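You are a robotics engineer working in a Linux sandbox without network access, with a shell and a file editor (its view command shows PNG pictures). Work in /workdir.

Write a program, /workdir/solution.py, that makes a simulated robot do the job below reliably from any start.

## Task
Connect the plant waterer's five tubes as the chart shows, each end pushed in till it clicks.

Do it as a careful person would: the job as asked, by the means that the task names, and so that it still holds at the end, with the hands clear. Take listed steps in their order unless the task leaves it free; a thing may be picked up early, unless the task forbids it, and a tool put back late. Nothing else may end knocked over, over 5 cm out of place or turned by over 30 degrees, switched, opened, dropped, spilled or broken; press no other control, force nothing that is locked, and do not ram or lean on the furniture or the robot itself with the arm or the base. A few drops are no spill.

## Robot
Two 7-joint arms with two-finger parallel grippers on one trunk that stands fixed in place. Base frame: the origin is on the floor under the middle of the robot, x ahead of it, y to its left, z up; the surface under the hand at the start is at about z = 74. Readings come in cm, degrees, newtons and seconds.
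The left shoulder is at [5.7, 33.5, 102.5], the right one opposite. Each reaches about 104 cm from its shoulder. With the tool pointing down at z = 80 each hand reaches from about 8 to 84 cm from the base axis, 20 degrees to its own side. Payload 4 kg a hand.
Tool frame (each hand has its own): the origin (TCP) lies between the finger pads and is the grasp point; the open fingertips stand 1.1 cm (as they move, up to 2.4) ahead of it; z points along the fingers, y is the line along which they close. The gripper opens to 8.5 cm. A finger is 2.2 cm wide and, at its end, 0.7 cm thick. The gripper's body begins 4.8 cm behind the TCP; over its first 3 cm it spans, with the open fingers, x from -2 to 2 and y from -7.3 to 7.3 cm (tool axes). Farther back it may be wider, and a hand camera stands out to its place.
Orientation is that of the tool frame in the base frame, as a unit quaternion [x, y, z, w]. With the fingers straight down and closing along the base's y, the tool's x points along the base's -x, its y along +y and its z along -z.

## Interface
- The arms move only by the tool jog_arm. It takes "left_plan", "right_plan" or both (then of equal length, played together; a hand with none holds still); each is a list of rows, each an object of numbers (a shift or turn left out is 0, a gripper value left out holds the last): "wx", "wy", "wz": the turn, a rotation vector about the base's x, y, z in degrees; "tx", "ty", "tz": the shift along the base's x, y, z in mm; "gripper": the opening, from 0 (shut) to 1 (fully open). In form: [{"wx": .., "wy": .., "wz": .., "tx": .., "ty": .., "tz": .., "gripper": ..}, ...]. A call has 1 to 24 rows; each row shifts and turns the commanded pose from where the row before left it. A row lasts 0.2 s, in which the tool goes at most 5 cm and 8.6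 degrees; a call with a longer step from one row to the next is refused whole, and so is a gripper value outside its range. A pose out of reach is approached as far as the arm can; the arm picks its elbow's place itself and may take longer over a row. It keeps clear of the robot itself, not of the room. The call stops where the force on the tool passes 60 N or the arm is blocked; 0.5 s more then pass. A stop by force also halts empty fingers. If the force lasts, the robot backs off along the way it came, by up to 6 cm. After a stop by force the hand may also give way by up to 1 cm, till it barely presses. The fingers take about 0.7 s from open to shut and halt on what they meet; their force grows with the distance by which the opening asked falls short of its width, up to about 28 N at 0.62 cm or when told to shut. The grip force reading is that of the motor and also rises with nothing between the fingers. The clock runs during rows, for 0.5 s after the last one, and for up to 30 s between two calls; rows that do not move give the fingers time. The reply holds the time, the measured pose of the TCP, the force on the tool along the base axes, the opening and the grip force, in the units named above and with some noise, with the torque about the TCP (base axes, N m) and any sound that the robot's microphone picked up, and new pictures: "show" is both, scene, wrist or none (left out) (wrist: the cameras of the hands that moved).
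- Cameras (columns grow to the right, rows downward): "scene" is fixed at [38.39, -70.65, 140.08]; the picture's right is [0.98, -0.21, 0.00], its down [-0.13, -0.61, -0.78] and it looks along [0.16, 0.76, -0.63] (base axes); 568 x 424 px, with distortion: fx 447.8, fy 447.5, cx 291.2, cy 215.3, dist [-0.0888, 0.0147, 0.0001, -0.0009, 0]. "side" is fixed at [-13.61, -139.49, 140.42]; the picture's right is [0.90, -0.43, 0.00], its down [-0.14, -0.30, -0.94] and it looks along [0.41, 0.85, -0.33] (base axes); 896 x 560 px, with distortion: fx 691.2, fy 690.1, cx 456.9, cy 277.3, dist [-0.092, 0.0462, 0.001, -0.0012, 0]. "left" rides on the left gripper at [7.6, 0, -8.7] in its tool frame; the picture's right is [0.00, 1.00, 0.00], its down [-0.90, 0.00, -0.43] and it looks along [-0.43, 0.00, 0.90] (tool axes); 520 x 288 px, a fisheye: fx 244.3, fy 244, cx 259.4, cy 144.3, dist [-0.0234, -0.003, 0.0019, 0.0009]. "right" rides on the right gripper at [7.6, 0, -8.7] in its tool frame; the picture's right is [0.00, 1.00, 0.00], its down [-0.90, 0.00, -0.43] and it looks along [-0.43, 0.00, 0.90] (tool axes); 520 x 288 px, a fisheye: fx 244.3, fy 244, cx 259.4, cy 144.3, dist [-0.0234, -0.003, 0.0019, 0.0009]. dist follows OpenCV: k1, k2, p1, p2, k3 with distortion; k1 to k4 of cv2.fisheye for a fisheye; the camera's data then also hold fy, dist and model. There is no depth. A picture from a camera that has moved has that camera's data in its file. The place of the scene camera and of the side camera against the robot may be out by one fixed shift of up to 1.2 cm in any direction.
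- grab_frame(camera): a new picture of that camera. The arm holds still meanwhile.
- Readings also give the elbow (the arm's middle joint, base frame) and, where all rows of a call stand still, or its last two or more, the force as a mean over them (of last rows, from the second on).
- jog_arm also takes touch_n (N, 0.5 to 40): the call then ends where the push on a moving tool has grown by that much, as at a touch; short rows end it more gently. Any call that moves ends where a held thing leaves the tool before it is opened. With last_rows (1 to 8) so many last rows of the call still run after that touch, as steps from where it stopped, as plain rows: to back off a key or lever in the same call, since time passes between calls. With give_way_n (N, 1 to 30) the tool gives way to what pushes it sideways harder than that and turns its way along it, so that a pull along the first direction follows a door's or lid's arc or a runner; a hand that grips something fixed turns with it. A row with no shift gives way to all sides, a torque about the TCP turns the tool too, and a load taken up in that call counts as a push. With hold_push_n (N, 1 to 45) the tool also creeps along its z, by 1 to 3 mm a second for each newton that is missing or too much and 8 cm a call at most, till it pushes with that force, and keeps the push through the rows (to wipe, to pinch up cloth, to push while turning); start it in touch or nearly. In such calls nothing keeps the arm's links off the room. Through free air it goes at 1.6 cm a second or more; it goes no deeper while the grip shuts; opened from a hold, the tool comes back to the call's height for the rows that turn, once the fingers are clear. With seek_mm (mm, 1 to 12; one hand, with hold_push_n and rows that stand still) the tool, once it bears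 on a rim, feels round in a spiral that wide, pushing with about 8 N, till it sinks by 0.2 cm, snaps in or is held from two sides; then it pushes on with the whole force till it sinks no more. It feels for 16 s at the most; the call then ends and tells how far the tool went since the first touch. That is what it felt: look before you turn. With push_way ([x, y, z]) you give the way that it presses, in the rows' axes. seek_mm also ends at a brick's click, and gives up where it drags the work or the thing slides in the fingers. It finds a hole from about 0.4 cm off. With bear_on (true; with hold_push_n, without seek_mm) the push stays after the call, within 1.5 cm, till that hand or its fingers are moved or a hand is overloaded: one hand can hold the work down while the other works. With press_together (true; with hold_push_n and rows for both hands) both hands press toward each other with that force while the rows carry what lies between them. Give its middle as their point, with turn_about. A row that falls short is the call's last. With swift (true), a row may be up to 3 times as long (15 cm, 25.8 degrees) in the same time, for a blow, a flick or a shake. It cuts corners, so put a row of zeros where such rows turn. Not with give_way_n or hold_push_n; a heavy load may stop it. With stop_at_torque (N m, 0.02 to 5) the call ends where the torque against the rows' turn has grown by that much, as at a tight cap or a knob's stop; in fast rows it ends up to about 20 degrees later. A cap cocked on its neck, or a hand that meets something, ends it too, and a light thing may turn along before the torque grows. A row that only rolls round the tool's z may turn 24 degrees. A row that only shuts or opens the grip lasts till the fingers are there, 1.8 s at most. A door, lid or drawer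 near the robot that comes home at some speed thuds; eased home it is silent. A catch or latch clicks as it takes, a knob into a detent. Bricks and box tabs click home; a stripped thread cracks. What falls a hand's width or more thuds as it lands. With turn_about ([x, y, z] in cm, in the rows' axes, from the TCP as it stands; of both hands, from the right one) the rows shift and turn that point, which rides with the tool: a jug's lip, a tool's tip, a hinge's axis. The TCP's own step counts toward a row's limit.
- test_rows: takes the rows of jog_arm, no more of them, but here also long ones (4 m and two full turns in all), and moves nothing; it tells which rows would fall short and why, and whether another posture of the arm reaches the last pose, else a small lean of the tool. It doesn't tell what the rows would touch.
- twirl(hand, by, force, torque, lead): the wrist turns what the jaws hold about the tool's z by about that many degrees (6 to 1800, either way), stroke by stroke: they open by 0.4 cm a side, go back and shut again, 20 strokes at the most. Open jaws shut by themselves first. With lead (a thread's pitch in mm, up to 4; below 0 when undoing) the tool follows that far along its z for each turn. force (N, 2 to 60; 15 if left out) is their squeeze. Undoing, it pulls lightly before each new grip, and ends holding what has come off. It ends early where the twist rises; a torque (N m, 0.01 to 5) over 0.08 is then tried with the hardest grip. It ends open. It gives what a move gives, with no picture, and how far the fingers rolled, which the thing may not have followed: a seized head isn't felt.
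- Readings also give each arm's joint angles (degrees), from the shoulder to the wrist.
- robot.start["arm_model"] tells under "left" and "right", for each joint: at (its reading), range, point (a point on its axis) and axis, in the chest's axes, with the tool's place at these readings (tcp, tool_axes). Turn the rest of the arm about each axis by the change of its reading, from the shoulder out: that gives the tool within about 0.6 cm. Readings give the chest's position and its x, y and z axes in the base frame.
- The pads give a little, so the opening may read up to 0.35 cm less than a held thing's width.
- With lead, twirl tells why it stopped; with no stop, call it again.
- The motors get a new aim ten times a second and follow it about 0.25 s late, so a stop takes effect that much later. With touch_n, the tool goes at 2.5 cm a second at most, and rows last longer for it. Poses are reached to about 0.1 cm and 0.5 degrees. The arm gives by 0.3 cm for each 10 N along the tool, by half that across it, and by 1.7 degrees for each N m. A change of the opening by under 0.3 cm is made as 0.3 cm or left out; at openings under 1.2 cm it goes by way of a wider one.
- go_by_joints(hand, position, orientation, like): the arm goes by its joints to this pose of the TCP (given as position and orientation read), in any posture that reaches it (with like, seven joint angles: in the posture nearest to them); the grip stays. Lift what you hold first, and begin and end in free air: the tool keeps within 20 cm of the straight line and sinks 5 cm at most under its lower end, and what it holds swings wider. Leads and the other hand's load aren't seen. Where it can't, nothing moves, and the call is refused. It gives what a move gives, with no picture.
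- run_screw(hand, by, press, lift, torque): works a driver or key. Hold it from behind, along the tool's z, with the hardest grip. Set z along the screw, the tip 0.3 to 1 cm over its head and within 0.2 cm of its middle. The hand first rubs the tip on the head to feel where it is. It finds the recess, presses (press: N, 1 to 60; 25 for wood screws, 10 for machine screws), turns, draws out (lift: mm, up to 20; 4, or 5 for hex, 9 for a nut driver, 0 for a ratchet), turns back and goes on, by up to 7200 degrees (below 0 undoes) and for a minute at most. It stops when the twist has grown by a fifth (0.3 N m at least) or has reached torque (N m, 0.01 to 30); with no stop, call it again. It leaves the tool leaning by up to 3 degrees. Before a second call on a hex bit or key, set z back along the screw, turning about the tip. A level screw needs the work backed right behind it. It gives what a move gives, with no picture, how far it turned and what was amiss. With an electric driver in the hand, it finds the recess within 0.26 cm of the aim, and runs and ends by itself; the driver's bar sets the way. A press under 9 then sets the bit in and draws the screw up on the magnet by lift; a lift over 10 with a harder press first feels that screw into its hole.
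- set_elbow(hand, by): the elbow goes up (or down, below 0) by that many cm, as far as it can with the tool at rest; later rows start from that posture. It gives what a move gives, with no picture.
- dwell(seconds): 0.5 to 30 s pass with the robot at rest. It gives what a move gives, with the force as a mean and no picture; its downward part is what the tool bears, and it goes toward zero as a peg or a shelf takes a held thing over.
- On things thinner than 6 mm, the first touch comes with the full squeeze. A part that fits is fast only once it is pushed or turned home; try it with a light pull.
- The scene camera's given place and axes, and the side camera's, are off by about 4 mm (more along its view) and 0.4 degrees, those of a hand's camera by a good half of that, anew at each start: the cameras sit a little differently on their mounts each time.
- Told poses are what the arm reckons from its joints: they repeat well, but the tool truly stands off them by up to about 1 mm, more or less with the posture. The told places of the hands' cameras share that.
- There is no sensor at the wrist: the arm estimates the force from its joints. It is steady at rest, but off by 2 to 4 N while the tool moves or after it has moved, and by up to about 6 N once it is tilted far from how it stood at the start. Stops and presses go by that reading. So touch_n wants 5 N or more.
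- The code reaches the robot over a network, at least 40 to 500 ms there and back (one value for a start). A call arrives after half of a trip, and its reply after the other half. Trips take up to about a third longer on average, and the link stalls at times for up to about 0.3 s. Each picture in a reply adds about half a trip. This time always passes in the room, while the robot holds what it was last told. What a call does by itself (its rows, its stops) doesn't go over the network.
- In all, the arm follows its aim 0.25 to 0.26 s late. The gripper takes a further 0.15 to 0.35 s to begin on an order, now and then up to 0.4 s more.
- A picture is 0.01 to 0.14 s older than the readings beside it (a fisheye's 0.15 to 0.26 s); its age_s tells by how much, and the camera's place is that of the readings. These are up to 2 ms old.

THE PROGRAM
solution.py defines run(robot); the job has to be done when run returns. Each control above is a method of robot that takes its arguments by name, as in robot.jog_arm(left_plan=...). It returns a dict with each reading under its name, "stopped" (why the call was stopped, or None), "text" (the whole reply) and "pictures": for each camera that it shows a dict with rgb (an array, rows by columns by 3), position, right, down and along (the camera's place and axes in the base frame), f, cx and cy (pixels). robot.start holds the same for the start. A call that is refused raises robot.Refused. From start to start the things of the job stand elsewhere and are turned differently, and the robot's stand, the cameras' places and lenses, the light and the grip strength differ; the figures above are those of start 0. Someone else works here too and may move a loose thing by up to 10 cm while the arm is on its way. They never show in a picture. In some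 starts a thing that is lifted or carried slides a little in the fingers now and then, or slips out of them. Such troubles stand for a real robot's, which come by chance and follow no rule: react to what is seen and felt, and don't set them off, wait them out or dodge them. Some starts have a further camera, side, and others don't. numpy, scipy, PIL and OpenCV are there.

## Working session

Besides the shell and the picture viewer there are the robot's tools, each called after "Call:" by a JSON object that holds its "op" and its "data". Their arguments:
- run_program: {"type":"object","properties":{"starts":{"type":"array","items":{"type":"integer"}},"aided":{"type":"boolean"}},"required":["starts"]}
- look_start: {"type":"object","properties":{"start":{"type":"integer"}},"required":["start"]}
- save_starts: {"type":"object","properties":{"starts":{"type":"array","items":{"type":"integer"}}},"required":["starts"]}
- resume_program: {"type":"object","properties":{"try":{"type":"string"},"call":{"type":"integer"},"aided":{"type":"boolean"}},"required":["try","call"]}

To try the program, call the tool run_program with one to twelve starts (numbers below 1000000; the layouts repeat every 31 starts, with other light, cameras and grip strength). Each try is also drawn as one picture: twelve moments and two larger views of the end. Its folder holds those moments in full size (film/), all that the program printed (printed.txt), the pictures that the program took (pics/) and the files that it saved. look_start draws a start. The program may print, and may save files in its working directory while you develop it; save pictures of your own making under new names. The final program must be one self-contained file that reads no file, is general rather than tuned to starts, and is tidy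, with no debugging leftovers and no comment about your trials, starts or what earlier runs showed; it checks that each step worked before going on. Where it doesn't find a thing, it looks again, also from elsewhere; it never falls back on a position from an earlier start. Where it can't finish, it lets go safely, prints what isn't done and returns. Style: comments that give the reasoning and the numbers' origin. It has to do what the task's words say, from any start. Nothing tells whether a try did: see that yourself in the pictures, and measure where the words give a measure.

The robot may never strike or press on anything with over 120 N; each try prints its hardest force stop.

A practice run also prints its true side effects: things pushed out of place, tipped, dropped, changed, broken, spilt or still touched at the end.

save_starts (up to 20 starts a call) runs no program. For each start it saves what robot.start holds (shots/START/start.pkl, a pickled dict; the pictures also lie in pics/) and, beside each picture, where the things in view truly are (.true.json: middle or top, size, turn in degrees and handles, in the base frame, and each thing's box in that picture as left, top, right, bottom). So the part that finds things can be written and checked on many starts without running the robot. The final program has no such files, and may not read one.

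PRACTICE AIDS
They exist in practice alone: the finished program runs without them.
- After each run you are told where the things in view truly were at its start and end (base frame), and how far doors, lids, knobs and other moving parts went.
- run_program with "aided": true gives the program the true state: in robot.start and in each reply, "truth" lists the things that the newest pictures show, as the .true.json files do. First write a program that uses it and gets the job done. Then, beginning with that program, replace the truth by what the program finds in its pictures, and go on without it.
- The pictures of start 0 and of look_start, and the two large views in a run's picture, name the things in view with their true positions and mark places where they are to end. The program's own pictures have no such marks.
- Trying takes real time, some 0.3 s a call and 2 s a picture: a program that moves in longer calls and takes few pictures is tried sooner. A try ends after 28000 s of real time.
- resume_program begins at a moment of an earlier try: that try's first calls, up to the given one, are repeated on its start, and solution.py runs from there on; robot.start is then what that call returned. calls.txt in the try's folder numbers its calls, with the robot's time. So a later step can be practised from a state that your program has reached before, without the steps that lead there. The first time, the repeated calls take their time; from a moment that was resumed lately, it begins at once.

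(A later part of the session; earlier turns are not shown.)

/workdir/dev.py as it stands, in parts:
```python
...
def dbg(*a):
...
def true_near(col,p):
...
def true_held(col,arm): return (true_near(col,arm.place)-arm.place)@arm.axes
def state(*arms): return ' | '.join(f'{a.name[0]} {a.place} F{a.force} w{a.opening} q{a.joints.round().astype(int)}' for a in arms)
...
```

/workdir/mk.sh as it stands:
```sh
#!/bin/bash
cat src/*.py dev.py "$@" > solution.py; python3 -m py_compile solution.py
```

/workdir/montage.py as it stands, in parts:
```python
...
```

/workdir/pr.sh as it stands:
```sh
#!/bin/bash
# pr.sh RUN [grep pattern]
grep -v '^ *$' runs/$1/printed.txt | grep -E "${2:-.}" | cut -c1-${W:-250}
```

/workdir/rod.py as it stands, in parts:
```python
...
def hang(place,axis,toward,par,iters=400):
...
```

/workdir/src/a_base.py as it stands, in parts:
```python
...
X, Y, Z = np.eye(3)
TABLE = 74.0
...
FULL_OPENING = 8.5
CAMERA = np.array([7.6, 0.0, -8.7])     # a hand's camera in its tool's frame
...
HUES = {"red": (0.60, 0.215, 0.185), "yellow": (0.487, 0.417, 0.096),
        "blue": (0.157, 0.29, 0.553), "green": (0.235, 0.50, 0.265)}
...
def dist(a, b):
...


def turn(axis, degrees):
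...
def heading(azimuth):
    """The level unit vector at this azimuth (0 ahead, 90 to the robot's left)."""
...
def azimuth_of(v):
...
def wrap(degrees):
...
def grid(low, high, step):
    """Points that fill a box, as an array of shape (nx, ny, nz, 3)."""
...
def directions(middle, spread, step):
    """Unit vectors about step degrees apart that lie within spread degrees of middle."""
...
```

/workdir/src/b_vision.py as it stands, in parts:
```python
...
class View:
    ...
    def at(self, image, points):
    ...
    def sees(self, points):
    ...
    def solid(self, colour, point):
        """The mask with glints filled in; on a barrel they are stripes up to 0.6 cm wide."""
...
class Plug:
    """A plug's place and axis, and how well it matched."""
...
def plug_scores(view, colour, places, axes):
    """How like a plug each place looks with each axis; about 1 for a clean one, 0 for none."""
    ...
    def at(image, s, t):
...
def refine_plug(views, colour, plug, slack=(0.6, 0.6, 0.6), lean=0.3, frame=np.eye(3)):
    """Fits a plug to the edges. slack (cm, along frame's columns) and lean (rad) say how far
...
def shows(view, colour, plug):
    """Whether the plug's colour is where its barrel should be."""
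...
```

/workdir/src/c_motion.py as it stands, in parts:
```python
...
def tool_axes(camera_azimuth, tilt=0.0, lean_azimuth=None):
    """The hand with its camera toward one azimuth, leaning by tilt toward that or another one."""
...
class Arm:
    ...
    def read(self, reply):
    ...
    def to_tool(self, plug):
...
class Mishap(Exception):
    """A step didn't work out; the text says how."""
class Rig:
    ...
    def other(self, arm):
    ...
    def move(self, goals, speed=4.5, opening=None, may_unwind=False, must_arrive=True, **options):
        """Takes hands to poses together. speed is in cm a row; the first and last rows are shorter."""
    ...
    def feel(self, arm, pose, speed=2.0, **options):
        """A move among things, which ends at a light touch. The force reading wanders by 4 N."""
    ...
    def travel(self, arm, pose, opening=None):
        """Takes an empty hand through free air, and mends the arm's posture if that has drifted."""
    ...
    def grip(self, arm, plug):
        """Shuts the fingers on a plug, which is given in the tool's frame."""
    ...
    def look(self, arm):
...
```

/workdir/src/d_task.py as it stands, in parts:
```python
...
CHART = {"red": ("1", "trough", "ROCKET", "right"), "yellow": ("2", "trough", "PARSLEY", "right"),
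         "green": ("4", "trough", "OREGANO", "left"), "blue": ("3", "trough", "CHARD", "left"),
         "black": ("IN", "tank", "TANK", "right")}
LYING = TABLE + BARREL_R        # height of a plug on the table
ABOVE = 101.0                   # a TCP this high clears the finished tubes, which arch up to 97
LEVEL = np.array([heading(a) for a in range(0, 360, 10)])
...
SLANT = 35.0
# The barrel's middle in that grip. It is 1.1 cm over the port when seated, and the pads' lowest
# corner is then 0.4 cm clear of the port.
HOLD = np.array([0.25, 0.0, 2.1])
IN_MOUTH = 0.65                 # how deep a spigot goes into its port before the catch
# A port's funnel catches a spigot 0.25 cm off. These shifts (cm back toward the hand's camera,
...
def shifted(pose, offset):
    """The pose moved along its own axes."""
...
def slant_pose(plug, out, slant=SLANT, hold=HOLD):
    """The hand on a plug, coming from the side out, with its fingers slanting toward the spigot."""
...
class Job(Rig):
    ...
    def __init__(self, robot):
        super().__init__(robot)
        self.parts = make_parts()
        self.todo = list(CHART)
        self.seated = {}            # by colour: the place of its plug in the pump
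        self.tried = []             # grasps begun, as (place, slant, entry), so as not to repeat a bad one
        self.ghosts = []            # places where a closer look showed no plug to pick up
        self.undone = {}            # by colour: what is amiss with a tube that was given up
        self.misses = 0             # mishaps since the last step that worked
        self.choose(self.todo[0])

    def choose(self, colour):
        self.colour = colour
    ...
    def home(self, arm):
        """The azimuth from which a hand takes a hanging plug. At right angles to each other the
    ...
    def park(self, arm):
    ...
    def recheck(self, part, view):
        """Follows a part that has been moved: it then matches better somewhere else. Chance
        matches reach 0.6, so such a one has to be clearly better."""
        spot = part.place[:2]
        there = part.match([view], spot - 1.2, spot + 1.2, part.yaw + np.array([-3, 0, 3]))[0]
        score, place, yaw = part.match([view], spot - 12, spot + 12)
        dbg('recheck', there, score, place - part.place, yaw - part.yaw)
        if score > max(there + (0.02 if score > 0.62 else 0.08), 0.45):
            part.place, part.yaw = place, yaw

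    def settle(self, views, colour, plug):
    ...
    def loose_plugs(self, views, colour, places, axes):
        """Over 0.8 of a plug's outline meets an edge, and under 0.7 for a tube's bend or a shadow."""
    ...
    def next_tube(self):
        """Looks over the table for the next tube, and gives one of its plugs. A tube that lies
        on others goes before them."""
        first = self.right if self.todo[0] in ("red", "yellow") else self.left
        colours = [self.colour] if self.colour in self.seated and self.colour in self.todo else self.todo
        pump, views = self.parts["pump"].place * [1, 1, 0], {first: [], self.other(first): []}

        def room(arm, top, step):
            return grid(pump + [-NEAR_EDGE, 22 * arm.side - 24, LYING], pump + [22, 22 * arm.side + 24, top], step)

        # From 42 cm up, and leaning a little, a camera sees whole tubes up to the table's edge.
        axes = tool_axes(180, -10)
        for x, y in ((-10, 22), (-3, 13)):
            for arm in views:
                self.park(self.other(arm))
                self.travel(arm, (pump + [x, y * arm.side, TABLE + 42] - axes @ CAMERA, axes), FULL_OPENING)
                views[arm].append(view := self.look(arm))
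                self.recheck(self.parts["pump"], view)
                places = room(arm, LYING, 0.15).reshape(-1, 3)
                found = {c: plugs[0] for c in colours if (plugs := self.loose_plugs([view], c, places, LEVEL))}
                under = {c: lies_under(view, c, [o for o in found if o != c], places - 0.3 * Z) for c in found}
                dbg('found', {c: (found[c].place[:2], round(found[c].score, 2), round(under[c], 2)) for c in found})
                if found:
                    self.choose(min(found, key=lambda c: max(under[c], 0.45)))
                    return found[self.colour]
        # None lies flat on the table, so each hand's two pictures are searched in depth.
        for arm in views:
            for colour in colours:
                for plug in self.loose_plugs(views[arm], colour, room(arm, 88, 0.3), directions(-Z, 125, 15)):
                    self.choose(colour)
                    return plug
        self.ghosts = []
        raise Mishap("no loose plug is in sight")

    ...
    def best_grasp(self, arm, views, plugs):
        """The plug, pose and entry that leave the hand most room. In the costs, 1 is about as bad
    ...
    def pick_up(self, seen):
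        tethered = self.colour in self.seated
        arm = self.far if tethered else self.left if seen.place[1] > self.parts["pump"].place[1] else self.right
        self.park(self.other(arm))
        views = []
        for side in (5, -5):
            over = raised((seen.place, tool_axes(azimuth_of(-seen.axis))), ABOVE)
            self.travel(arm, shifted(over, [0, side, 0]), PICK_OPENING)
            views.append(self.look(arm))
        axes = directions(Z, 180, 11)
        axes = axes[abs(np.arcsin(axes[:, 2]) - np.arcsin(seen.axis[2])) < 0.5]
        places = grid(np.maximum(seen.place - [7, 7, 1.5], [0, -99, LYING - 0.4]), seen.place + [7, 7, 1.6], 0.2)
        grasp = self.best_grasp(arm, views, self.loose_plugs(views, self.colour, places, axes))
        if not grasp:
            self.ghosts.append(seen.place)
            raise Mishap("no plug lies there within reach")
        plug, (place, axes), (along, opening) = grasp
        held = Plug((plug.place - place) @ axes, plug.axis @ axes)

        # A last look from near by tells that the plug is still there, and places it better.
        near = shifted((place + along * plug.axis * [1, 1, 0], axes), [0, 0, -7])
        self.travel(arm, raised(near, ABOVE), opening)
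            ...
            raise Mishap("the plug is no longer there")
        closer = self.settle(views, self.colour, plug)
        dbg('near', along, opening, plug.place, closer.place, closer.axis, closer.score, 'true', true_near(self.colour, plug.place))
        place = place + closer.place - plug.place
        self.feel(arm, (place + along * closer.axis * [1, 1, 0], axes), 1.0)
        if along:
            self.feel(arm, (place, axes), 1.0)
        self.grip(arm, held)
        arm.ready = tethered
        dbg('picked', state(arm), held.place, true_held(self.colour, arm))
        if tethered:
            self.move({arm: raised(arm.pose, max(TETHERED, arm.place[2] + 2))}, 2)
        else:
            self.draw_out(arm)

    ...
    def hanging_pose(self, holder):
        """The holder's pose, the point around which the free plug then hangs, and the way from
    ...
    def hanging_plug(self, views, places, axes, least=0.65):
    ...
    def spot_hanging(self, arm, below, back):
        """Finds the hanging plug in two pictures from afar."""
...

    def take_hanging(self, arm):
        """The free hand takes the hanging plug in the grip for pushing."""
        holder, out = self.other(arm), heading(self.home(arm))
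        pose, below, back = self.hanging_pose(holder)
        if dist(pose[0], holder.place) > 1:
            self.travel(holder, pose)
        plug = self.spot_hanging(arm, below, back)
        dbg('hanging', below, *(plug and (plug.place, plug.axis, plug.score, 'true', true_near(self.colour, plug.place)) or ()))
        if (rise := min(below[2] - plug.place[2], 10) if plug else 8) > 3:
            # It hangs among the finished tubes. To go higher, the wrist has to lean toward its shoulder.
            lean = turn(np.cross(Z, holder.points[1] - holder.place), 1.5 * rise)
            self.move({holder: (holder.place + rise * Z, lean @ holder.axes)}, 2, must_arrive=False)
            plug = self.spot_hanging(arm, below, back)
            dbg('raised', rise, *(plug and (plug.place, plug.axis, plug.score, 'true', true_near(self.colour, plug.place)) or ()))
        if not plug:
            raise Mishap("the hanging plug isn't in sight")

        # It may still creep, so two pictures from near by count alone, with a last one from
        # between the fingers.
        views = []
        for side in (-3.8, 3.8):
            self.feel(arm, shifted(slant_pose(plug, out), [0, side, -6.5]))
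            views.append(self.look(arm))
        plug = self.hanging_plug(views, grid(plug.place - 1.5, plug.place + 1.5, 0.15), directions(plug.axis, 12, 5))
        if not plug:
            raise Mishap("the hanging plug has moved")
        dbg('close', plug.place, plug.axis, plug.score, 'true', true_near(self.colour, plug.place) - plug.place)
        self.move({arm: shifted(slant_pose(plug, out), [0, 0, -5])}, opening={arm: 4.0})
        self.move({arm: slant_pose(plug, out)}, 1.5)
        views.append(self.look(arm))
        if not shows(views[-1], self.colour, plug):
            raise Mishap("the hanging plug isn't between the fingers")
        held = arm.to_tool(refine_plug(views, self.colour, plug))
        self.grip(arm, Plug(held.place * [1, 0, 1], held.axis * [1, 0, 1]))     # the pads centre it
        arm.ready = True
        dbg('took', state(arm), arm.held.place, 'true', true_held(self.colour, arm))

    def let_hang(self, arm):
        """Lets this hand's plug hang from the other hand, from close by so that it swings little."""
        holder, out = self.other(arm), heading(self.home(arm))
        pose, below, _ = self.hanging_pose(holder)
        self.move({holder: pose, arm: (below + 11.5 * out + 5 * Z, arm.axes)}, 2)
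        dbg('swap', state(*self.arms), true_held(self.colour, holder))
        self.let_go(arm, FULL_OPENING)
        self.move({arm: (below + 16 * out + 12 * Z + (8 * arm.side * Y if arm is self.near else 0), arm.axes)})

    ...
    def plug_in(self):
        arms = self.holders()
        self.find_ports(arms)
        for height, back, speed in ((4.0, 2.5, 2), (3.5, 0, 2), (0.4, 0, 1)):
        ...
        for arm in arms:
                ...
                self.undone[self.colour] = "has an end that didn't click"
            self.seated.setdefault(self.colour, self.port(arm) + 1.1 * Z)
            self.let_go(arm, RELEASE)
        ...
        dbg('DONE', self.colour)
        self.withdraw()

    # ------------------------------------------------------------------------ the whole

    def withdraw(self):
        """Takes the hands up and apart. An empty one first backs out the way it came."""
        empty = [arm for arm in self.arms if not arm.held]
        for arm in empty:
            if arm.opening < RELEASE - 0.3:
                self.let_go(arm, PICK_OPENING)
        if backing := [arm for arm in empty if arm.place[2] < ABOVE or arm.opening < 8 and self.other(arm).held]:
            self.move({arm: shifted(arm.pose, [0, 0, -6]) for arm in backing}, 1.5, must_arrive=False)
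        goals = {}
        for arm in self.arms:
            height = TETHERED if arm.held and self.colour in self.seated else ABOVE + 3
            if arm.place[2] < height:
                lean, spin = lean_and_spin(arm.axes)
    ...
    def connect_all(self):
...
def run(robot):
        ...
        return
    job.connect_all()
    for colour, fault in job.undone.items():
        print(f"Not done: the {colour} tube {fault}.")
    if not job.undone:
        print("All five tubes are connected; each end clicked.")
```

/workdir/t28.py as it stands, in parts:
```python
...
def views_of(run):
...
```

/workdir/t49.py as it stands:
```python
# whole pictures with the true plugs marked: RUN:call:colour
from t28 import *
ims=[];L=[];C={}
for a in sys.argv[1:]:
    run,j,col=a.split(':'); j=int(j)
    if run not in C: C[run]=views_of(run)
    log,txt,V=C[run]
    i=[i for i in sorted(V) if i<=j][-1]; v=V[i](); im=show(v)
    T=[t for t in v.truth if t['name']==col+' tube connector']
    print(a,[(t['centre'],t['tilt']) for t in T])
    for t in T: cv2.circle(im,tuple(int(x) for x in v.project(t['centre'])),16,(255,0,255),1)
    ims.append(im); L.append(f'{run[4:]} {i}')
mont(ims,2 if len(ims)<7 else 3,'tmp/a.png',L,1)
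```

```bash
cd /workdir; python3 - <<'E'
import re
for s in (0,2,6,17,13):
    L=open(f'/workdir/runs/027_start{s}/printed.txt').read().split('\n')
    i=[k for k,l in enumerate(L) if 'INJECT late' in l or (s==13 and 'belief tank' in l)][0]
    print(s,[l.split()[0][1:] for l in L[i:] if '] grasps' in l][:3])
E
```

```text
0 ['108', '154', '188']
2 ['412', '459', '479']
6 ['324', '349', '375']
17 ['180', '263', '315']
13 ['604', '622', '648']
```

```bash
cd /workdir; python3 t49.py 027_start0:108:red 027_start2:416:black 027_start6:324:blue 027_start17:184:yellow 027_start17:197:yellow 027_start13:608:black; W=170 ./pr.sh 027_start17 | sed -n '/INJECT late/,$p' | grep "pushed\|regrip" | head -8 | cut -c1-140
```

```text
027_start0:108:red [([54.9, 3.9, 76.0], 17), ([50.0, 2.5, 80.8], 2)]
027_start2:416:black [([42.9, 8.9, 75.2], 60), ([45.2, 0.8, 80.7], 1)]
027_start6:324:blue [([52.0, -15.0, 81.3], 1), ([45.0, -11.2, 80.8], 0)]
027_start17:184:yellow [([49.6, 3.2, 82.3], 36), ([42.3, 2.8, 80.7], 0)]
027_start17:197:yellow [([53.8, 15.6, 88.4], 18), ([42.3, 2.9, 80.7], 1)]
027_start13:608:black [([29.5, 13.8, 74.8], 85), ([35.7, 11.5, 80.7], 2)]
[201 440s] pushed left [ 0.1  -0.43 -0.08] [0.4 4.9 1. ] 1.37 3 [ 0.29 -0.01  2.23]
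[203 444s] pushed left [-0.   -0.1  -0.47] [0.7 4.3 0.7] 1.37 3 [0.29 0.02 2.11]
[205 448s] pushed left [ 0.25 -0.58 -1.35] [-0.3  4.9  1.2] 1.37 3 [0.15 0.02 1.74]
[420 1125s] pushed left [-0.01  0.03 -0.97] [3.2 0.  2. ] 1.37 4 [0.12 0.13 2.18]
[422 1129s] pushed right [ 0.02 -0.   -0.85] [1.  1.2 1.4] 1.4 5 [ 0.33 -0.01  2.18]
[494 1269s] pushed left [ 0.01 -0.   -0.99] [3.2 0.2 2.3] 1.4 6 [0.17 0.08 2.18]
[496 1274s] pushed right [-0.06 -0.03 -0.96] [ 1.2 -0.4  2.1] 1.4 7 [ 0.28 -0.02  2.04]
[568 1422s] pushed right [-0.04  0.01 -0.91] [3.2 0.  3. ] 1.4 8 [ 0.11 -0.02  2.22]
```

View /workdir/tmp/a.png

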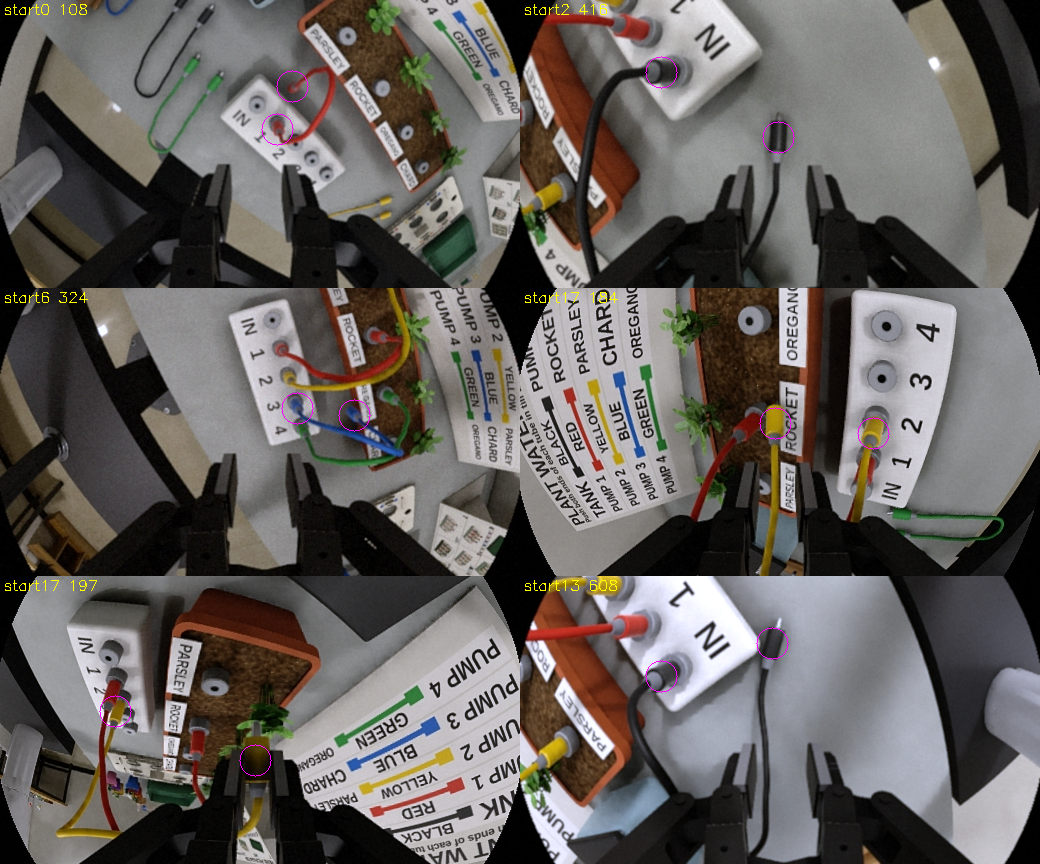

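```bash
cd /workdir; cat t28.py | head -60; cat load.py
```

```text
# per-view fits of a hanging plug against the truth
from load import *
import re,sys
np.set_printoptions(precision=2,suppress=True,linewidth=200)
def views_of(run):
    log=pickle.load(open(f'runs/{run}/log.pkl','rb')); txt=open(f'runs/{run}/printed.txt').read()
    M=[np.array(m.split(),float) for m in re.findall(r'mount \[(.*?)\]',txt)]; mount=dict(zip(('left','right'),M))
    last=log[0][2]; grey={}; out={}
    for i,(n,k,r) in enumerate(log):
        if 'left_position' in r: last=r
        if n=='grab_frame':
            a=k['camera']; A=Rotation.from_quat(last[a+'_orientation']).as_matrix(); p=np.array(last[a+'_position'])
            if a not in grey: grey[a]=View(r['pictures'][a]).grey
            def make(r=r,a=a,A=A,p=p,w=last[a+'_width']):
                v=View(r['pictures'][a],grey[a],A@mount[a])
                for c in finger_bodies(w): v.hide(p+c@A.T)
                v.pose=(p,A); v.truth=r.get('truth',[]); v.hand=a; v.opening=w
                return v
            out[i]=make
    return log,txt,out
if __name__=='__main__':
    log,txt,V=views_of(sys.argv[1]); col=sys.argv[2]; ims=[]
    for i in eval(sys.argv[3]):
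        if i not in V: continue
        v=V[i](); t=min((t for t in v.truth if t['name']==col+' tube connector'),key=lambda t:t['centre'][2]); c=np.array(t['centre'])
        ax=eval(sys.argv[4]); ray=unit(c-v.eye); F=np.column_stack([ray,unit(np.cross(ray,Z)),np.cross(ray,unit(np.cross(ray,Z)))])
        p=refine_plug([v],col,Plug(c,ax),(0.02,1,1),0.1,F)
        print(i,c,t['tilt'],'off',(p.place-c)@F,p.score,'dist',dist(c,v.eye),'ray',ray)
        ims.append(crop(v,c,plug_outline(v,c,unit(ax))[0]))
    mont(ims,5,'tmp/a.png',['']*len(ims),1)
import glob,pickle,time
exec(''.join(open(f).read() for f in sorted(glob.glob('/workdir/src/*.py'))))
from montage import mont
def show(v,scale=1):
    return cv2.resize(np.clip(v.rgb[...,::-1]*125,0,255).astype(np.uint8),None,fx=scale,fy=scale,interpolation=cv2.INTER_CUBIC)
def crop(v,centre,pts=None,half=3.0,size=220):
    c=v.project(centre); h=half/v.cm_per_pixel(centre); k=size/(2*h)
    M=np.array([[k,0,size/2-k*c[0]],[0,k,size/2-k*c[1]]])
    im=cv2.warpAffine(show(v),M,(size,size),flags=cv2.INTER_CUBIC)
    if pts is not None:
        for p in v.project(pts): cv2.circle(im,tuple(int(x) for x in np.round((M[:,:2]@p+M[:,2]))),1,(255,0,255),-1)
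    return im
```

```bash
cd /workdir; cat > t60.py <<'E'
# the last picture alone: how far it puts the hanging plug from the earlier fit
from t28 import *
def vecs(s): return [np.array([float(x) for x in m.split()]) for m in re.findall(r'\[([-\d\. e+na]+)\]',s)]
rows=[]
for run in sorted(sum((glob.glob(f'runs/{r}*') for r in sys.argv[1:]),[])):
    log,txt,V=views_of(run[5:]); 
    for l in txt.split('\n'):
        if '] close' in l: close=vecs(l.split('s]',1)[1])
        if '] took' in l:
            i=int(l.split()[0][1:]); v=V[i-1](); P,A=v.pose
            T=[t for t in v.truth if 'connector' in t['name']]
            if T:
                t=min(T,key=lambda t:dist(t['centre'],P)); col=t['name'].split()[0]; c=np.array(t['centre'])
            else:
                col=max(list(HUES)+['black'],key=lambda k:v.at(v.solid(k,close[0]),close[0][None])[0]-(k=='black')*0.3); c=np.full(3,np.nan)
            p0=Plug(close[0],close[1]); p=refine_plug([v],col,p0)
            rows.append((run[5:],i,col,(p.place-p0.place)@A,(c-p0.place)@A,p.score))
    del log,V
D=np.array([r[3] for r in rows]); Tr=np.array([r[4] for r in rows])
print(len(rows),'est mean',D.mean(0),'sd',D.std(0),'true',np.nanmean(Tr,0),np.nanstd(Tr,0))
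n=np.linalg.norm(D,axis=1); print('pct',np.percentile(n,[50,90,99]))
for r in rows:
    if np.linalg.norm(r[3])>0.42 or np.linalg.norm(r[4])>0.42 or r[5]<0.65: print(*r[:5],round(r[5],2))
E
time python3 t60.py 027 026 025
```

```text
281 est mean [-0.22  0.02  0.35] sd [0.1  0.04 0.18] true [-0.03  0.03  0.03] [0.13 0.08 0.14]
pct [0.4  0.63 1.  ]
025_start100 430 black [-0.27  0.02  0.33] [-0.12 -0.09 -0.1 ] 0.97
025_start100 485 black [-0.31  0.01  0.45] [-0.16 -0.1  -0.  ] 0.84
025_start100 524 black [-0.28  0.01  0.51] [-0.5  -0.04 -0.36] 0.53
025_start100 583 black [-0.26  0.04  0.4 ] [-0.16 -0.03 -0.02] 0.88
025_start100 635 black [-0.24  0.02  0.41] [-0.16 -0.03  0.04] 0.81
025_start112 90 red [-0.23  0.01  0.47] [-0.05  0.04  0.16] 0.94
025_start112 325 green [-0.19  0.1   0.37] [0.21 0.17 0.06] 0.94
025_start112 382 black [-0.34  0.02  0.57] [-0.03  0.04  0.04] 0.81
025_start112 399 black [-0.27  0.07  0.48] [ 0.11  0.   -0.04] 0.97
025_start112 428 black [-0.4   0.06  0.6 ] [0.01 0.05 0.02] 0.94
025_start112 486 black [-0.36  0.02  0.61] [0.01 0.05 0.02] 0.78
025_start112 530 black [-0.36  0.05  0.54] [-0.06  0.01 -0.01] 0.81
025_start112 574 black [-0.41  0.01  0.69] [-0.04  0.07  0.13] 0.81
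025_start112 618 black [-0.28 -0.    0.44] [-0.03 -0.   -0.  ] 0.84
026_start125 60 red [-0.28 -0.05  0.36] [nan nan nan] 0.97
026_start125 133 yellow [-0.29 -0.    0.36] [nan nan nan] 1.0
026_start125 189 green [-0.23 -0.01  0.4 ] [nan nan nan] 1.0
026_start125 337 black [-0.39 -0.03  0.66] [nan nan nan] 0.78
026_start125 354 black [-0.43 -0.01  0.11] [nan nan nan] 0.88
026_start127 264 black [-0.26 -0.02  0.49] [nan nan nan] 1.0
026_start127 280 black [-0.3   0.04  0.46] [nan nan nan] 0.97
026_start127 374 blue [-0.25  0.06  0.47] [nan nan nan] 0.78
026_start128 61 red [-0.37  0.    0.49] [nan nan nan] 0.94
026_start128 134 yellow [-0.35  0.01  0.5 ] [nan nan nan] 0.97
026_start128 190 green [-0.25 -0.02  0.42] [nan nan nan] 1.0
026_start128 264 blue [-0.3  -0.01  0.45] [nan nan nan] 1.0
026_start128 336 black [-0.47 -0.01  0.69] [nan nan nan] 0.97
026_start129 282 blue [-0.3   0.02  0.46] [nan nan nan] 0.84
026_start129 340 black [-0.29 -0.01  0.45] [nan nan nan] 1.0
026_start129 357 black [-0.22  0.04  0.46] [nan nan nan] 0.91
026_start131 280 blue [-0.25  0.02  0.46] [nan nan nan] 0.84
026_start131 337 black [-0.34  0.03  0.63] [nan nan nan] 1.0
026_start131 354 black [-0.34  0.    0.63] [nan nan nan] 1.0
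026_start132 60 red [-0.22  0.01  0.41] [nan nan nan] 0.91
026_start132 135 yellow [-0.22  0.02  0.38] [nan nan nan] 0.91
026_start132 264 blue [-0.25 -0.01  0.53] [nan nan nan] 1.0
026_start132 337 black [-0.37  0.02  0.65] [nan nan nan] 0.97
026_start132 354 black [-0.24  0.05  0.38] [nan nan nan] 0.97
026_start133 60 red [-0.18  0.02  0.39] [nan nan nan] 1.0
026_start133 132 yellow [-0.3   0.04  0.51] [nan nan nan] 0.97
026_start133 205 green [-0.21  0.06  0.37] [nan nan nan] 0.88
026_start133 279 blue [-0.21  0.03  0.41] [nan nan nan] 0.88
026_start133 336 black [-0.35  0.01  0.61] [nan nan nan] 0.94
026_start133 353 black [-0.22  0.03  0.42] [nan nan nan] 0.88
026_start134 210 green [-0.24  0.    0.34] [nan nan nan] 0.75
026_start134 360 black [-0.36  0.06  0.56] [nan nan nan] 0.94
026_start134 377 black [-0.24 -0.    0.36] [nan nan nan] 1.0
026_start138 207 green [-0.25  0.05  0.38] [nan nan nan] 0.69
026_start138 280 blue [-0.23  0.07  0.42] [nan nan nan] 0.91
026_start138 336 black [-0.34  0.01  0.52] [nan nan nan] 1.0
026_start138 353 black [-0.34  0.03  0.46] [nan nan nan] 0.91
026_start143 206 blue [-0.29  0.03  0.48] [nan nan nan] 0.75
026_start143 280 green [-0.25  0.06  0.34] [nan nan nan] 0.88
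026_start143 354 black [-0.26  0.02  0.45] [nan nan nan] 1.0
026_start149 208 blue [-0.21  0.04  0.36] [nan nan nan] 1.0
026_start149 266 black [-0.32 -0.04  0.5 ] [nan nan nan] 0.97
026_start149 283 black [-0.26  0.04  0.5 ] [nan nan nan] 0.97
026_start149 356 green [-0.24  0.03  0.43] [nan nan nan] 0.81
026_start152 337 black [-0.38  0.04  0.54] [nan nan nan] 1.0
027_start0 316 yellow [-0.22  0.06  0.44] [-0.01  0.08  0.1 ] 0.97
027_start0 393 green [-0.25  0.01  0.47] [-0.04  0.06  0.02] 0.88
027_start0 466 blue [-0.14  0.02  0.43] [-0.01  0.07  0.01] 0.81
027_start0 505 blue [-0.27  0.    0.46] [0.04 0.   0.08] 0.91
027_start0 563 black [-0.34  0.04  0.58] [-0.02 -0.01  0.14] 0.97
027_start0 580 black [-0.29 -0.03  0.53] [ 0.02 -0.01  0.08] 0.91
027_start11 166 green [-0.2   0.04  0.37] [-0.09  0.04 -0.03] 0.97
027_start11 304 black [-0.35 -0.    0.59] [-0.22 -0.03  0.11] 0.88
027_start11 467 red [-0.62  0.14  0.57] [-0.78  0.11  0.48] 1.0
027_start11 527 red [-0.22 -0.06  0.54] [-0.2  -0.09  0.26] 1.0
027_start12 60 red [-0.24  0.02  0.41] [ 0.12 -0.02 -0.1 ] 0.97
027_start12 132 yellow [-0.31  0.02  0.57] [ 0.03 -0.02  0.04] 0.97
027_start12 188 green [-0.19  0.01  0.46] [0.13 0.09 0.03] 0.94
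027_start12 205 green [-0.22  0.05  0.43] [-0.01  0.07 -0.02] 0.94
027_start12 293 black [-0.4   0.02  0.78] [ 0.11  0.02 -0.07] 0.88
027_start12 310 black [-0.31  0.02  0.44] [ 0.01  0.09 -0.09] 0.94
027_start12 373 blue [-0.23  0.04  0.45] [-0.05  0.1  -0.08] 0.88
027_start12 389 blue [-0.24  0.02  0.58] [0.03 0.1  0.08] 0.94
027_start13 60 red [-0.31  0.02  0.48] [-0.14  0.09  0.06] 0.94
027_start13 313 yellow [-0.3   0.07  0.41] [-0.06  0.1  -0.03] 1.0
027_start13 392 blue [-0.35  0.01  0.64] [-0.12  0.01 -0.01] 0.88
027_start13 448 green [-0.32  0.01  0.53] [-0.05  0.11  0.  ] 1.0
027_start13 465 green [-0.29  0.03  0.48] [-0.08  0.02 -0.  ] 1.0
027_start13 535 black [-0.46  0.12  0.88] [-0.15  0.11  0.18] 0.97
027_start13 552 black [-0.68  0.22  1.38] [-0.51  0.14  0.88] 1.0
027_start15 60 red [-0.24  0.01  0.44] [-0.    0.06  0.13] 0.94
027_start15 303 blue [-0.28  0.07  0.5 ] [-0.14  0.15  0.15] 0.97
027_start15 361 black [-0.37  0.02  0.6 ] [ 0.01  0.08 -0.05] 1.0
027_start16 60 red [-0.2   0.01  0.38] [0.   0.01 0.  ] 0.91
027_start16 221 green [-0.27  0.02  0.39] [0.03 0.12 0.02] 0.94
027_start16 401 black [-0.38  0.03  0.79] [-0.    0.03  0.09] 0.81
027_start16 418 black [-0.23  0.05  0.42] [ 0.1   0.07 -0.07] 1.0
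027_start17 62 red [-0.33 -0.02  0.5 ] [-0.04 -0.06  0.07] 1.0
027_start17 134 yellow [-0.22 -0.02  0.37] [-0.03  0.04  0.1 ] 1.0
027_start17 535 black [-0.4  -0.03  0.65] [-0.03  0.06  0.03] 0.97
027_start17 552 black [-0.24  0.02  0.39] [-0.07 -0.04 -0.03] 0.84
027_start2 81 red [-0.33  0.03  0.47] [-0.08  0.04  0.14] 1.0
027_start2 156 yellow [-0.23  0.03  0.42] [-0.01 -0.01  0.06] 1.0
027_start2 212 green [-0.24  0.03  0.45] [-0.02 -0.02 -0.04] 0.94
027_start2 229 green [-0.27  0.05  0.46] [ 0.03  0.08 -0.  ] 0.84
027_start2 302 blue [-0.23  0.02  0.37] [ 0.02  0.   -0.07] 0.97
027_start2 360 black [-0.37  0.    0.73] [-0.02 -0.01  0.08] 0.84
027_start2 377 black [-0.36  0.01  0.76] [0.   0.04 0.09] 0.88
027_start23 115 yellow [-0.23  0.05  0.39] [0.05 0.06 0.1 ] 0.94
027_start23 263 black [-0.35  0.03  0.51] [-0.04  0.09  0.04] 0.97
027_start23 280 black [-0.37  0.04  0.49] [-0.    0.04  0.09] 0.94
027_start23 319 black [-0.29  0.02  0.4 ] [0.01 0.13 0.03] 0.88
027_start23 404 green [-0.26  0.01  0.36] [-0.05  0.16  0.01] 1.0
027_start23 421 green [-0.31  0.06  0.37] [-0.06  0.15  0.06] 0.91
027_start23 545 black [-0.5   0.02  0.87] [-0.03  0.09  0.01] 0.75
027_start23 589 black [-0.86  0.15  1.26] [-0.72  0.24  0.97] 0.94
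027_start23 679 black [-0.25  0.05  0.43] [-0.02  0.21 -0.05] 0.97
027_start23 713 black [-0.36  0.01  0.52] [0.01 0.06 0.06] 0.94
027_start26 60 red [-0.21  0.03  0.36] [ 0.01 -0.05  0.14] 1.0
027_start26 152 yellow [-0.22  0.04  0.37] [-0.04 -0.06  0.1 ] 1.0
027_start26 208 green [-0.2   0.01  0.41] [ 0.   -0.07  0.15] 0.91
027_start26 225 green [-0.22 -0.02  0.41] [ 0.05  0.03 -0.  ] 0.97
027_start26 298 blue [-0.24  0.02  0.37] [ 0.   -0.03  0.02] 0.84
027_start6 193 green [-0.27  0.01  0.49] [0.06 0.08 0.01] 1.0
027_start6 533 black [-0.29  0.01  0.53] [-0.08 -0.06  0.08] 0.84
027_start6 550 black [-0.24  0.06  0.46] [-0.04  0.02  0.17] 0.88
real	0m26.169s
user	0m25.098s
sys	0m0.975s
```

```bash
cd /workdir; cat > t61.py <<'E'
import pickle,glob,sys,re,numpy as np
from scipy.spatial.transform import Rotation as R
np.set_printoptions(precision=2,suppress=True,linewidth=200)
def vecs(s): return [np.array([float(x) for x in m.split()]) for m in re.findall(r'\[([-\d\. e+na]+)\]',s)]
rows=[]
for run in sorted(sum((glob.glob(f'runs/{r}*') for r in sys.argv[1:]),[])):
    L=open(run+'/printed.txt').read().split('\n'); log=pickle.load(open(run+'/log.pkl','rb'))
    for l in L:
        if '] picked' in l: n=0
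        if '] hanging' in l: hang=vecs(l.split('s]',1)[1])
        if '] close' in l: close=vecs(l.split('s]',1)[1]); ic=int(l.split()[0][1:])
        if '] took' in l or ('MISHAP' in l and 'between' in l):
            n+=1; r=log[ic+2][2]
            a=[k[:-5] for k in log[ic+2][1] if k.endswith('_plan')][0]
            P=np.array(r[a+'_position']); A=R.from_quat(r[a+'_orientation']).as_matrix()
            T=log[ic-4][2].get('truth',[]); C=[t for t in T if 'connector' in t['name']]
            if not C: continue
            c=min(C,key=lambda t:np.linalg.norm(t['centre']-close[0])); col=c['name'].split()[0]
            tube=[t for t in T if t['name']==col+' tube']
            if not tube: continue
            out=np.array([0,1. if a=='left' else -1,0]) if abs(A[1,0])>abs(A[0,0]) else np.array([-1.,0,0])
            c2=[t for t in log[ic+3][2]['truth'] if t['name']==c['name']]; mv=min(np.linalg.norm(np.array(t['centre'])-c['centre']) for t in c2)
            rows.append((round(float(((np.array(tube[0]['centre'])-P)@A)[0]),1),run[5:],ic,col,n,a[0],(np.array(tube[0]['centre'])-P)@A,'off',round((close[0]-hang[0])@out,1),'axis',round(close[1]@out,2),'mv',round(mv,1)))
    del log
rows.sort(key=lambda r:-r[0])
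for r in rows[:22]+rows[30::14]: print(*r[1:])
E
python3 t61.py 027 024
```

```text
024_start96 476 yellow 1 r [-0.26 10.17 -5.53] off -3.0 axis 0.43 mv 0.2
027_start23 675 black 1 r [-0.4  10.14 -6.93] off -5.9 axis 0.36 mv 0.2
027_start23 541 black 1 r [-0.9  11.59 -4.09] off -5.4 axis -0.09 mv 0.0
027_start13 223 yellow 1 l [-4.28 -1.26 -7.4 ] off -5.5 axis -0.39 mv 3.9
027_start13 236 yellow 2 l [-4.32 -1.27 -7.71] off -5.4 axis -0.33 mv 4.6
027_start13 249 yellow 3 l [-4.54 -1.22 -7.82] off -5.4 axis -0.33 mv 4.8
027_start13 518 black 1 r [-4.55  3.59 -9.36] off -2.1 axis 0.04 mv 7.5
027_start13 292 yellow 1 l [-4.95  0.16 -9.57] off -2.6 axis 0.09 mv 0.2
027_start13 531 black 2 r [-4.88  3.56 -9.85] off -3.1 axis 0.0 mv 0.2
024_start21 185 green 1 r [-5.51  2.04 -9.9 ] off -4.2 axis -0.08 mv 0.0
027_start16 397 black 1 r [-5.54  1.68 -9.89] off -4.0 axis 0.01 mv 0.0
027_start17 39 red 1 l [-5.5  -1.98 -9.91] off -4.1 axis -0.05 mv 0.0
024_start100 192 green 1 l [-5.58 -1.99 -9.94] off -3.9 axis -0.01 mv 0.0
024_start107 38 red 1 l [ -5.59  -1.9  -10.01] off -4.2 axis -0.07 mv 0.0
027_start12 369 blue 1 l [-5.62 -1.67 -9.76] off -2.8 axis 0.05 mv 0.0
027_start15 209 green 1 r [ -5.64   1.65 -10.02] off -4.2 axis -0.05 mv 0.0
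027_start16 217 green 1 r [-5.58  1.54 -9.88] off -4.2 axis -0.04 mv 0.0
024_start96 311 black 1 r [-5.69  1.86 -9.96] off -3.9 axis -0.01 mv 0.0
027_start0 559 black 1 r [-5.73  1.93 -9.96] off -3.9 axis -0.02 mv 0.0
027_start11 145 green 1 r [ -5.73   1.81 -10.12] off -4.2 axis -0.06 mv 0.0
027_start12 289 black 1 r [-5.68  1.8  -9.84] off -4.0 axis -0.01 mv 0.0
027_start17 531 black 1 r [-5.68  1.8  -9.77] off -3.7 axis 0.0 mv 0.0
027_start2 356 black 1 r [-5.82  1.77 -9.82] off -3.6 axis -0.01 mv 0.0
027_start12 184 green 1 r [-5.85  1.89 -9.88] off -4.2 axis -0.08 mv 0.0
024_start98 184 green 1 r [-6.01  1.95 -9.95] off -4.0 axis -0.09 mv 0.0
024_start100 57 red 2 r [-7.74  2.06 -7.97] off 3.4 axis 0.03 mv 0.0
027_start26 56 red 2 r [-7.97  1.38 -6.78] off 5.2 axis -0.01 mv 0.0
024_start96 225 green 2 l [-8.12 -1.42 -6.63] off 5.1 axis -0.02 mv 0.0
024_start103 56 red 2 r [-8.2   1.48 -7.01] off 4.8 axis -0.02 mv 0.0
027_start16 414 black 2 l [-8.2  -1.49 -6.47] off 4.9 axis -0.08 mv 0.0
027_start12 128 yellow 2 r [-8.32  1.95 -7.45] off 3.4 axis 0.03 mv 0.0
024_start107 217 green 2 l [-8.41 -1.76 -7.51] off 3.3 axis 0.01 mv 0.0
024_start98 276 blue 2 l [-8.48 -1.6  -7.4 ] off 3.3 axis 0.01 mv 0.0
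024_start107 113 yellow 1 l [-8.76 -1.8  -8.2 ] off 3.6 axis 0.07 mv 0.0
024_start21 333 black 1 r [-8.89  1.95 -7.55] off 4.8 axis 0.1 mv 0.0
027_start13 371 blue 1 r [-8.99  1.8  -7.26] off 4.0 axis 0.01 mv 0.0
027_start16 111 yellow 1 l [-9.08 -1.77 -7.76] off 4.0 axis 0.04 mv 0.0
```

```bash
cd /workdir; cat > t62.py <<'E'
# seated plugs and empty ports in the pictures taken from afar
from t28 import *
def vecs(s): return [np.array([float(x) for x in m.split()]) for m in re.findall(r'\[([-\d\. e+na]+)\]',s)]
S={}
for run in sorted(sum((glob.glob(f'runs/{r}*') for r in sys.argv[1:]),[])):
    log,txt,V=views_of(run[5:]); ports=[];done=[];looks=[]
    for l in txt.split('\n'):
        if '] port' in l: ports.append(vecs(l.split('s]',1)[1])[0])
        if '] DONE' in l: done.append((int(l.split()[0][1:]),l.split()[-1],ports[-2:]))
        if '] found' in l: looks.append(int(l.split()[0][1:]))
    for i in looks:
        v=V[i]()
        for j,col,pp in done:
            for k,p in enumerate(pp):
                c=p+1.1*Z
                if not v.sees(c[None])[0]: continue
                pl=grid(c-[1,1,0],c+[1,1,0],0.15).reshape(-1,3)
                sc=plug_scores(v,col,pl,-Z[None]).max()
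                S.setdefault((col,k,j<i),[]).append(sc)
    del log,V
for k in sorted(S): print(k,len(S[k]),np.percentile(S[k],[0,10,50,90,100]))
E
python3 t62.py 026
```

```text
('black', 0, False) 59 [-0.27 -0.23 -0.19 -0.12  0.01]
('black', 0, True) 3 [0.91 0.92 0.96 0.98 0.98]
('black', 1, False) 54 [-0.    0.04  0.14  0.28  0.39]
('black', 1, True) 3 [0.76 0.78 0.87 0.89 0.89]
('blue', 0, False) 49 [-0.5 -0.5 -0.5 -0.5 -0.5]
('blue', 0, True) 13 [0.77 0.86 0.94 0.98 0.99]
('blue', 1, False) 44 [-0.5 -0.5 -0.5 -0.5 -0.5]
('blue', 1, True) 11 [0.71 0.72 0.89 0.94 0.96]
('green', 0, False) 39 [-0.5 -0.5 -0.5 -0.5 -0.5]
('green', 0, True) 23 [0.64 0.73 0.94 0.99 1.  ]
('green', 1, False) 18 [-0.5 -0.5 -0.5 -0.5 -0.5]
('green', 1, True) 12 [0.55 0.58 0.65 0.71 0.71]
('red', 0, False) 12 [-0.5 -0.5 -0.5 -0.5 -0.5]
('red', 0, True) 50 [0.69 0.91 0.96 0.99 1.  ]
('red', 1, True) 10 [0.77 0.82 0.95 1.   1.  ]
('yellow', 0, False) 24 [-0.5  -0.5  -0.5  -0.48 -0.47]
('yellow', 0, True) 38 [0.75 0.83 0.91 0.96 0.97]
('yellow', 1, False) 16 [-0.39 -0.36 -0.25 -0.21 -0.21]
('yellow', 1, True) 6 [0.48 0.52 0.57 0.63 0.66]
```

```bash
cd /workdir; python3 - <<'E'
p='src/d_task.py'; s=open(p).read()
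def rep(a,b):
    global s
    assert s.count(a)==1,(s.count(a),a)
    s=s.replace(a,b)
rep('''        self.misses = 0             # mishaps since the last step that worked
''','''        self.misses = 0             # mishaps since the last step that worked
        self.begun = None           # the colour of the tube that was lifted last
        self.slant = SLANT          # for taking the next hanging plug
''')
rep('''        """Follows a part that has been moved: it then matches better somewhere else. Chance
        matches reach 0.6, so such a one has to be clearly better."""''',
'''        """Follows a part that has been moved: it then matches better somewhere else. A port's
        pitch away or more, chance matches reach 0.6, so such a one has to be clearly better."""''')
rep('''        if score > max(there + (0.02 if score > 0.62 else 0.08), 0.45):
            part.place, part.yaw = place, yaw
''','''        if score > 0.45 and score - there > (0.002 if dist(place[:2], spot) < 3 else 0.02 if score > 0.62 else 0.08):
            part.place, part.yaw = place, yaw

    def overlook(self, arm, x, y, tilt):
        """A picture from 42 cm up, x ahead of the pump and y to the hand's own side of it."""
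        axes = tool_axes(180, tilt)
        eye = np.r_[self.parts["pump"].place[:2] + [x, y * arm.side], TABLE + 42]
        self.park(self.other(arm))
        self.travel(arm, (eye - axes @ CAMERA, axes), FULL_OPENING)
        return self.look(arm)
''')
rep('''        on others goes before them."""''','''        on others goes before them, and so does one that was dropped, or it would be buried."""''')
rep('''colours = [self.colour] if self.colour in self.seated and self.colour in self.todo else self.todo''',
    '''colours = [self.begun] if self.begun in self.todo else self.todo''')
rep('''        # From 42 cm up, and leaning a little, a camera sees whole tubes up to the table's edge.
        axes = tool_axes(180, -10)
        for x, y in ((-10, 22), (-3, 13)):
            for arm in views:
                self.park(self.other(arm))
                self.travel(arm, (pump + [x, y * arm.side, TABLE + 42] - axes @ CAMERA, axes), FULL_OPENING)
                views[arm].append(view := self.look(arm))
''','''        # Leaning back a little, a camera sees whole tubes up to the table's edge.
        for x, y in ((-10, 22), (-3, 13)):
            for arm in views:
                views[arm].append(view := self.overlook(arm, x, y, -10))
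''')
rep('''        self.ghosts = []
        raise Mishap("no loose plug is in sight")
''','''        self.ghosts, self.begun = [], None
        raise Mishap("no loose plug is in sight")
''')
rep('''        axes = directions(Z, 180, 11)
        axes = axes[abs(np.arcsin(axes[:, 2]) - np.arcsin(seen.axis[2])) < 0.5]
        places = grid(np.maximum(seen.place - [7, 7, 1.5], [0, -99, LYING - 0.4]), seen.place + [7, 7, 1.6], 0.2)
        grasp = self.best_grasp(arm, views, self.loose_plugs(views, self.colour, places, axes))
''','''        # It should lie as it was seen. But one picture gives no height: it may rest on some thing.
        low, high = np.maximum(seen.place - [7, 7, 1.5], [0, -99, LYING - 0.4]), seen.place + [7, 7, 1.6]
        axes = directions(Z, 180, 11)
        alike = axes[abs(np.arcsin(axes[:, 2]) - np.arcsin(seen.axis[2])) < 0.5]
        plugs = (self.loose_plugs(views, self.colour, grid(low, high, 0.2), alike)
                 or self.loose_plugs(views, self.colour, grid(low, [*high[:2], RESTING], 0.3), axes))
        grasp = self.best_grasp(arm, views, plugs)
''')
rep("room(arm, 88, 0.3)","room(arm, RESTING, 0.3)")
rep('''ABOVE = 101.0 ''','''RESTING = 88.0                  # and at most that of one that has fallen on the tank
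ABOVE = 101.0 ''')
rep('''        arm.ready = tethered
''','''        arm.ready, self.begun = tethered, self.colour
''')
a=s.index("    def take_hanging"); b=s.index("    def let_hang")
s=s[:a]+'''    def take_hanging(self, arm):
        """The free hand takes the hanging plug in the grip for pushing."""
        holder = self.other(arm)
        pose, below, back = self.hanging_pose(holder)
        if dist(pose[0], holder.place) > 1:
            self.travel(holder, pose)
        plug = self.spot_hanging(arm, below, back)
        dbg('hanging', below, *(plug and (plug.place, plug.axis, plug.score, 'true', true_near(self.colour, plug.place)) or ()))
        if (rise := min(below[2] - plug.place[2], 10) if plug else 8) > 3:
            # It hangs among the finished tubes. To go higher, the wrist has to lean toward its shoulder.
            lean = turn(np.cross(Z, holder.points[1] - holder.place), 1.5 * rise)
            self.move({holder: (holder.place + rise * Z, lean @ holder.axes)}, 2, must_arrive=False)
            plug = self.spot_hanging(arm, below, back)
            dbg('raised', rise, *(plug and (plug.place, plug.axis, plug.score, 'true', true_near(self.colour, plug.place)) or ()))
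        if not plug:
            raise Mishap("the hanging plug isn't in sight")
        # The tube has to pass the hand's body, so the hand comes at a right angle or more to its
        # way up to the holder.
        away = np.sign(wrap(self.home(arm) - back))
        angle = away * wrap(self.home(arm) - azimuth_of(holder.place - plug.place))
        dbg('angle', angle)
        self.close_on(arm, plug, heading(self.home(arm) + away * np.clip(90 - angle, 0, 25)))

    def close_on(self, arm, plug, out):
        """Brings the fingers round a hanging plug and shuts them. It may still creep, so only
        pictures from near by count: two from 6.5 cm off, and two from between the fingers."""
        views = []
        for side in (-3.8, 3.8):
            self.feel(arm, shifted(slant_pose(plug, out, self.slant), [0, side, -6.5]))
            views.append(self.look(arm))
        plug = self.hanging_plug(views, grid(plug.place - 1.5, plug.place + 1.5, 0.15), directions(plug.axis, 12, 5))
        if not plug:
            raise Mishap("the hanging plug has moved")
        dbg('close', plug.place, plug.axis, plug.score, 'true', true_near(self.colour, plug.place) - plug.place)
        pose = slant_pose(plug, out, self.slant)
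        self.move({arm: shifted(pose, [0, 0, -5])}, opening={arm: 6.0})
        for side in (1.5, -1.5):
            self.move({arm: shifted(pose, [0, side, 0])}, 1.5)
            views.append(self.look(arm))
        last = refine_plug(views[2:], self.colour, plug)
        dbg('last', (last.place - plug.place) @ arm.axes, last.score, 'true', (true_near(self.colour, plug.place) - plug.place) @ arm.axes)
        if dist(last.place, plug.place) > 0.6 or not shows(views[-1], self.colour, plug):
            self.slant = SLANT + 8      # gives the tube 1.5 cm more room beside the hand's body
            raise Mishap("the hand has pushed the hanging plug aside")
        self.move({arm: pose}, 1.5, {arm: 4.0})
        held = arm.to_tool(refine_plug(views, self.colour, plug))
        self.grip(arm, Plug(held.place * [1, 0, 1], held.axis * [1, 0, 1]))     # the pads centre it
        arm.ready, self.slant = True, SLANT
        dbg('took', state(arm), arm.held.place, 'true', true_held(self.colour, arm))

'''+s[b:]
rep('''                self.withdraw()


def run''','''                self.withdraw()

    def inspect(self):
        """A last look that no plug was pulled out again. In its port a plug scores about 0.5 to 1,
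        and an empty port under 0.4."""
        views = [self.overlook(arm, -10, 14, 10) for arm in self.arms]
        self.park(self.right)
        for colour, (inlet, part, outlet, _) in CHART.items():
            for port in (self.parts["pump"].port(inlet), self.parts[part].port(outlet)):
                places = grid(port + [-1.2, -1.2, SEAT], port + [1.2, 1.2, SEAT], 0.15).reshape(-1, 3)
                dbg('seat', colour, np.array([plug_scores(view, colour, places, -Z[None]).max() for view in views]))
                if max(plug_scores(view, colour, places, -Z[None]).max() for view in views) < 0.45:
                    self.undone.setdefault(colour, "isn't seen in both of its ports")


def run''')
rep('''    job.connect_all()
''','''    job.connect_all()
    with contextlib.suppress(Mishap, robot.Refused):
        job.inspect()
''')
rep("self.port(arm) + 1.1 * Z","self.port(arm) + SEAT * Z")
rep('''# The barrel's middle in that grip. It is 1.1 cm over the port when seated, and the pads' lowest
# corner is then 0.4 cm clear of the port.
HOLD = np.array([0.25, 0.0, 2.1])
''','''# The barrel's middle in that grip. With the plug home, the pads' lowest corner is 0.4 cm clear of the port.
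HOLD = np.array([0.25, 0.0, 2.1])
SEAT = 1.1                      # how high a barrel's middle then stands over the port
''')
open(p,'w').write(s)
E
cat > f2.py <<'E'
PLAN={0:[('station','yellow')], 2:[('high','red')], 6:[('station','green')],
      11:[('station','red')], 12:[], 13:[('high','yellow')],
      15:[], 16:[('station','blue')],
      17:[('high','blue')], 21:[],
      23:[('near','black')], 26:[('high','black')]}
E
cat f2.py f2base.py > f2all.py; ./mk.sh f2all.py
```

```text
(no output)
```

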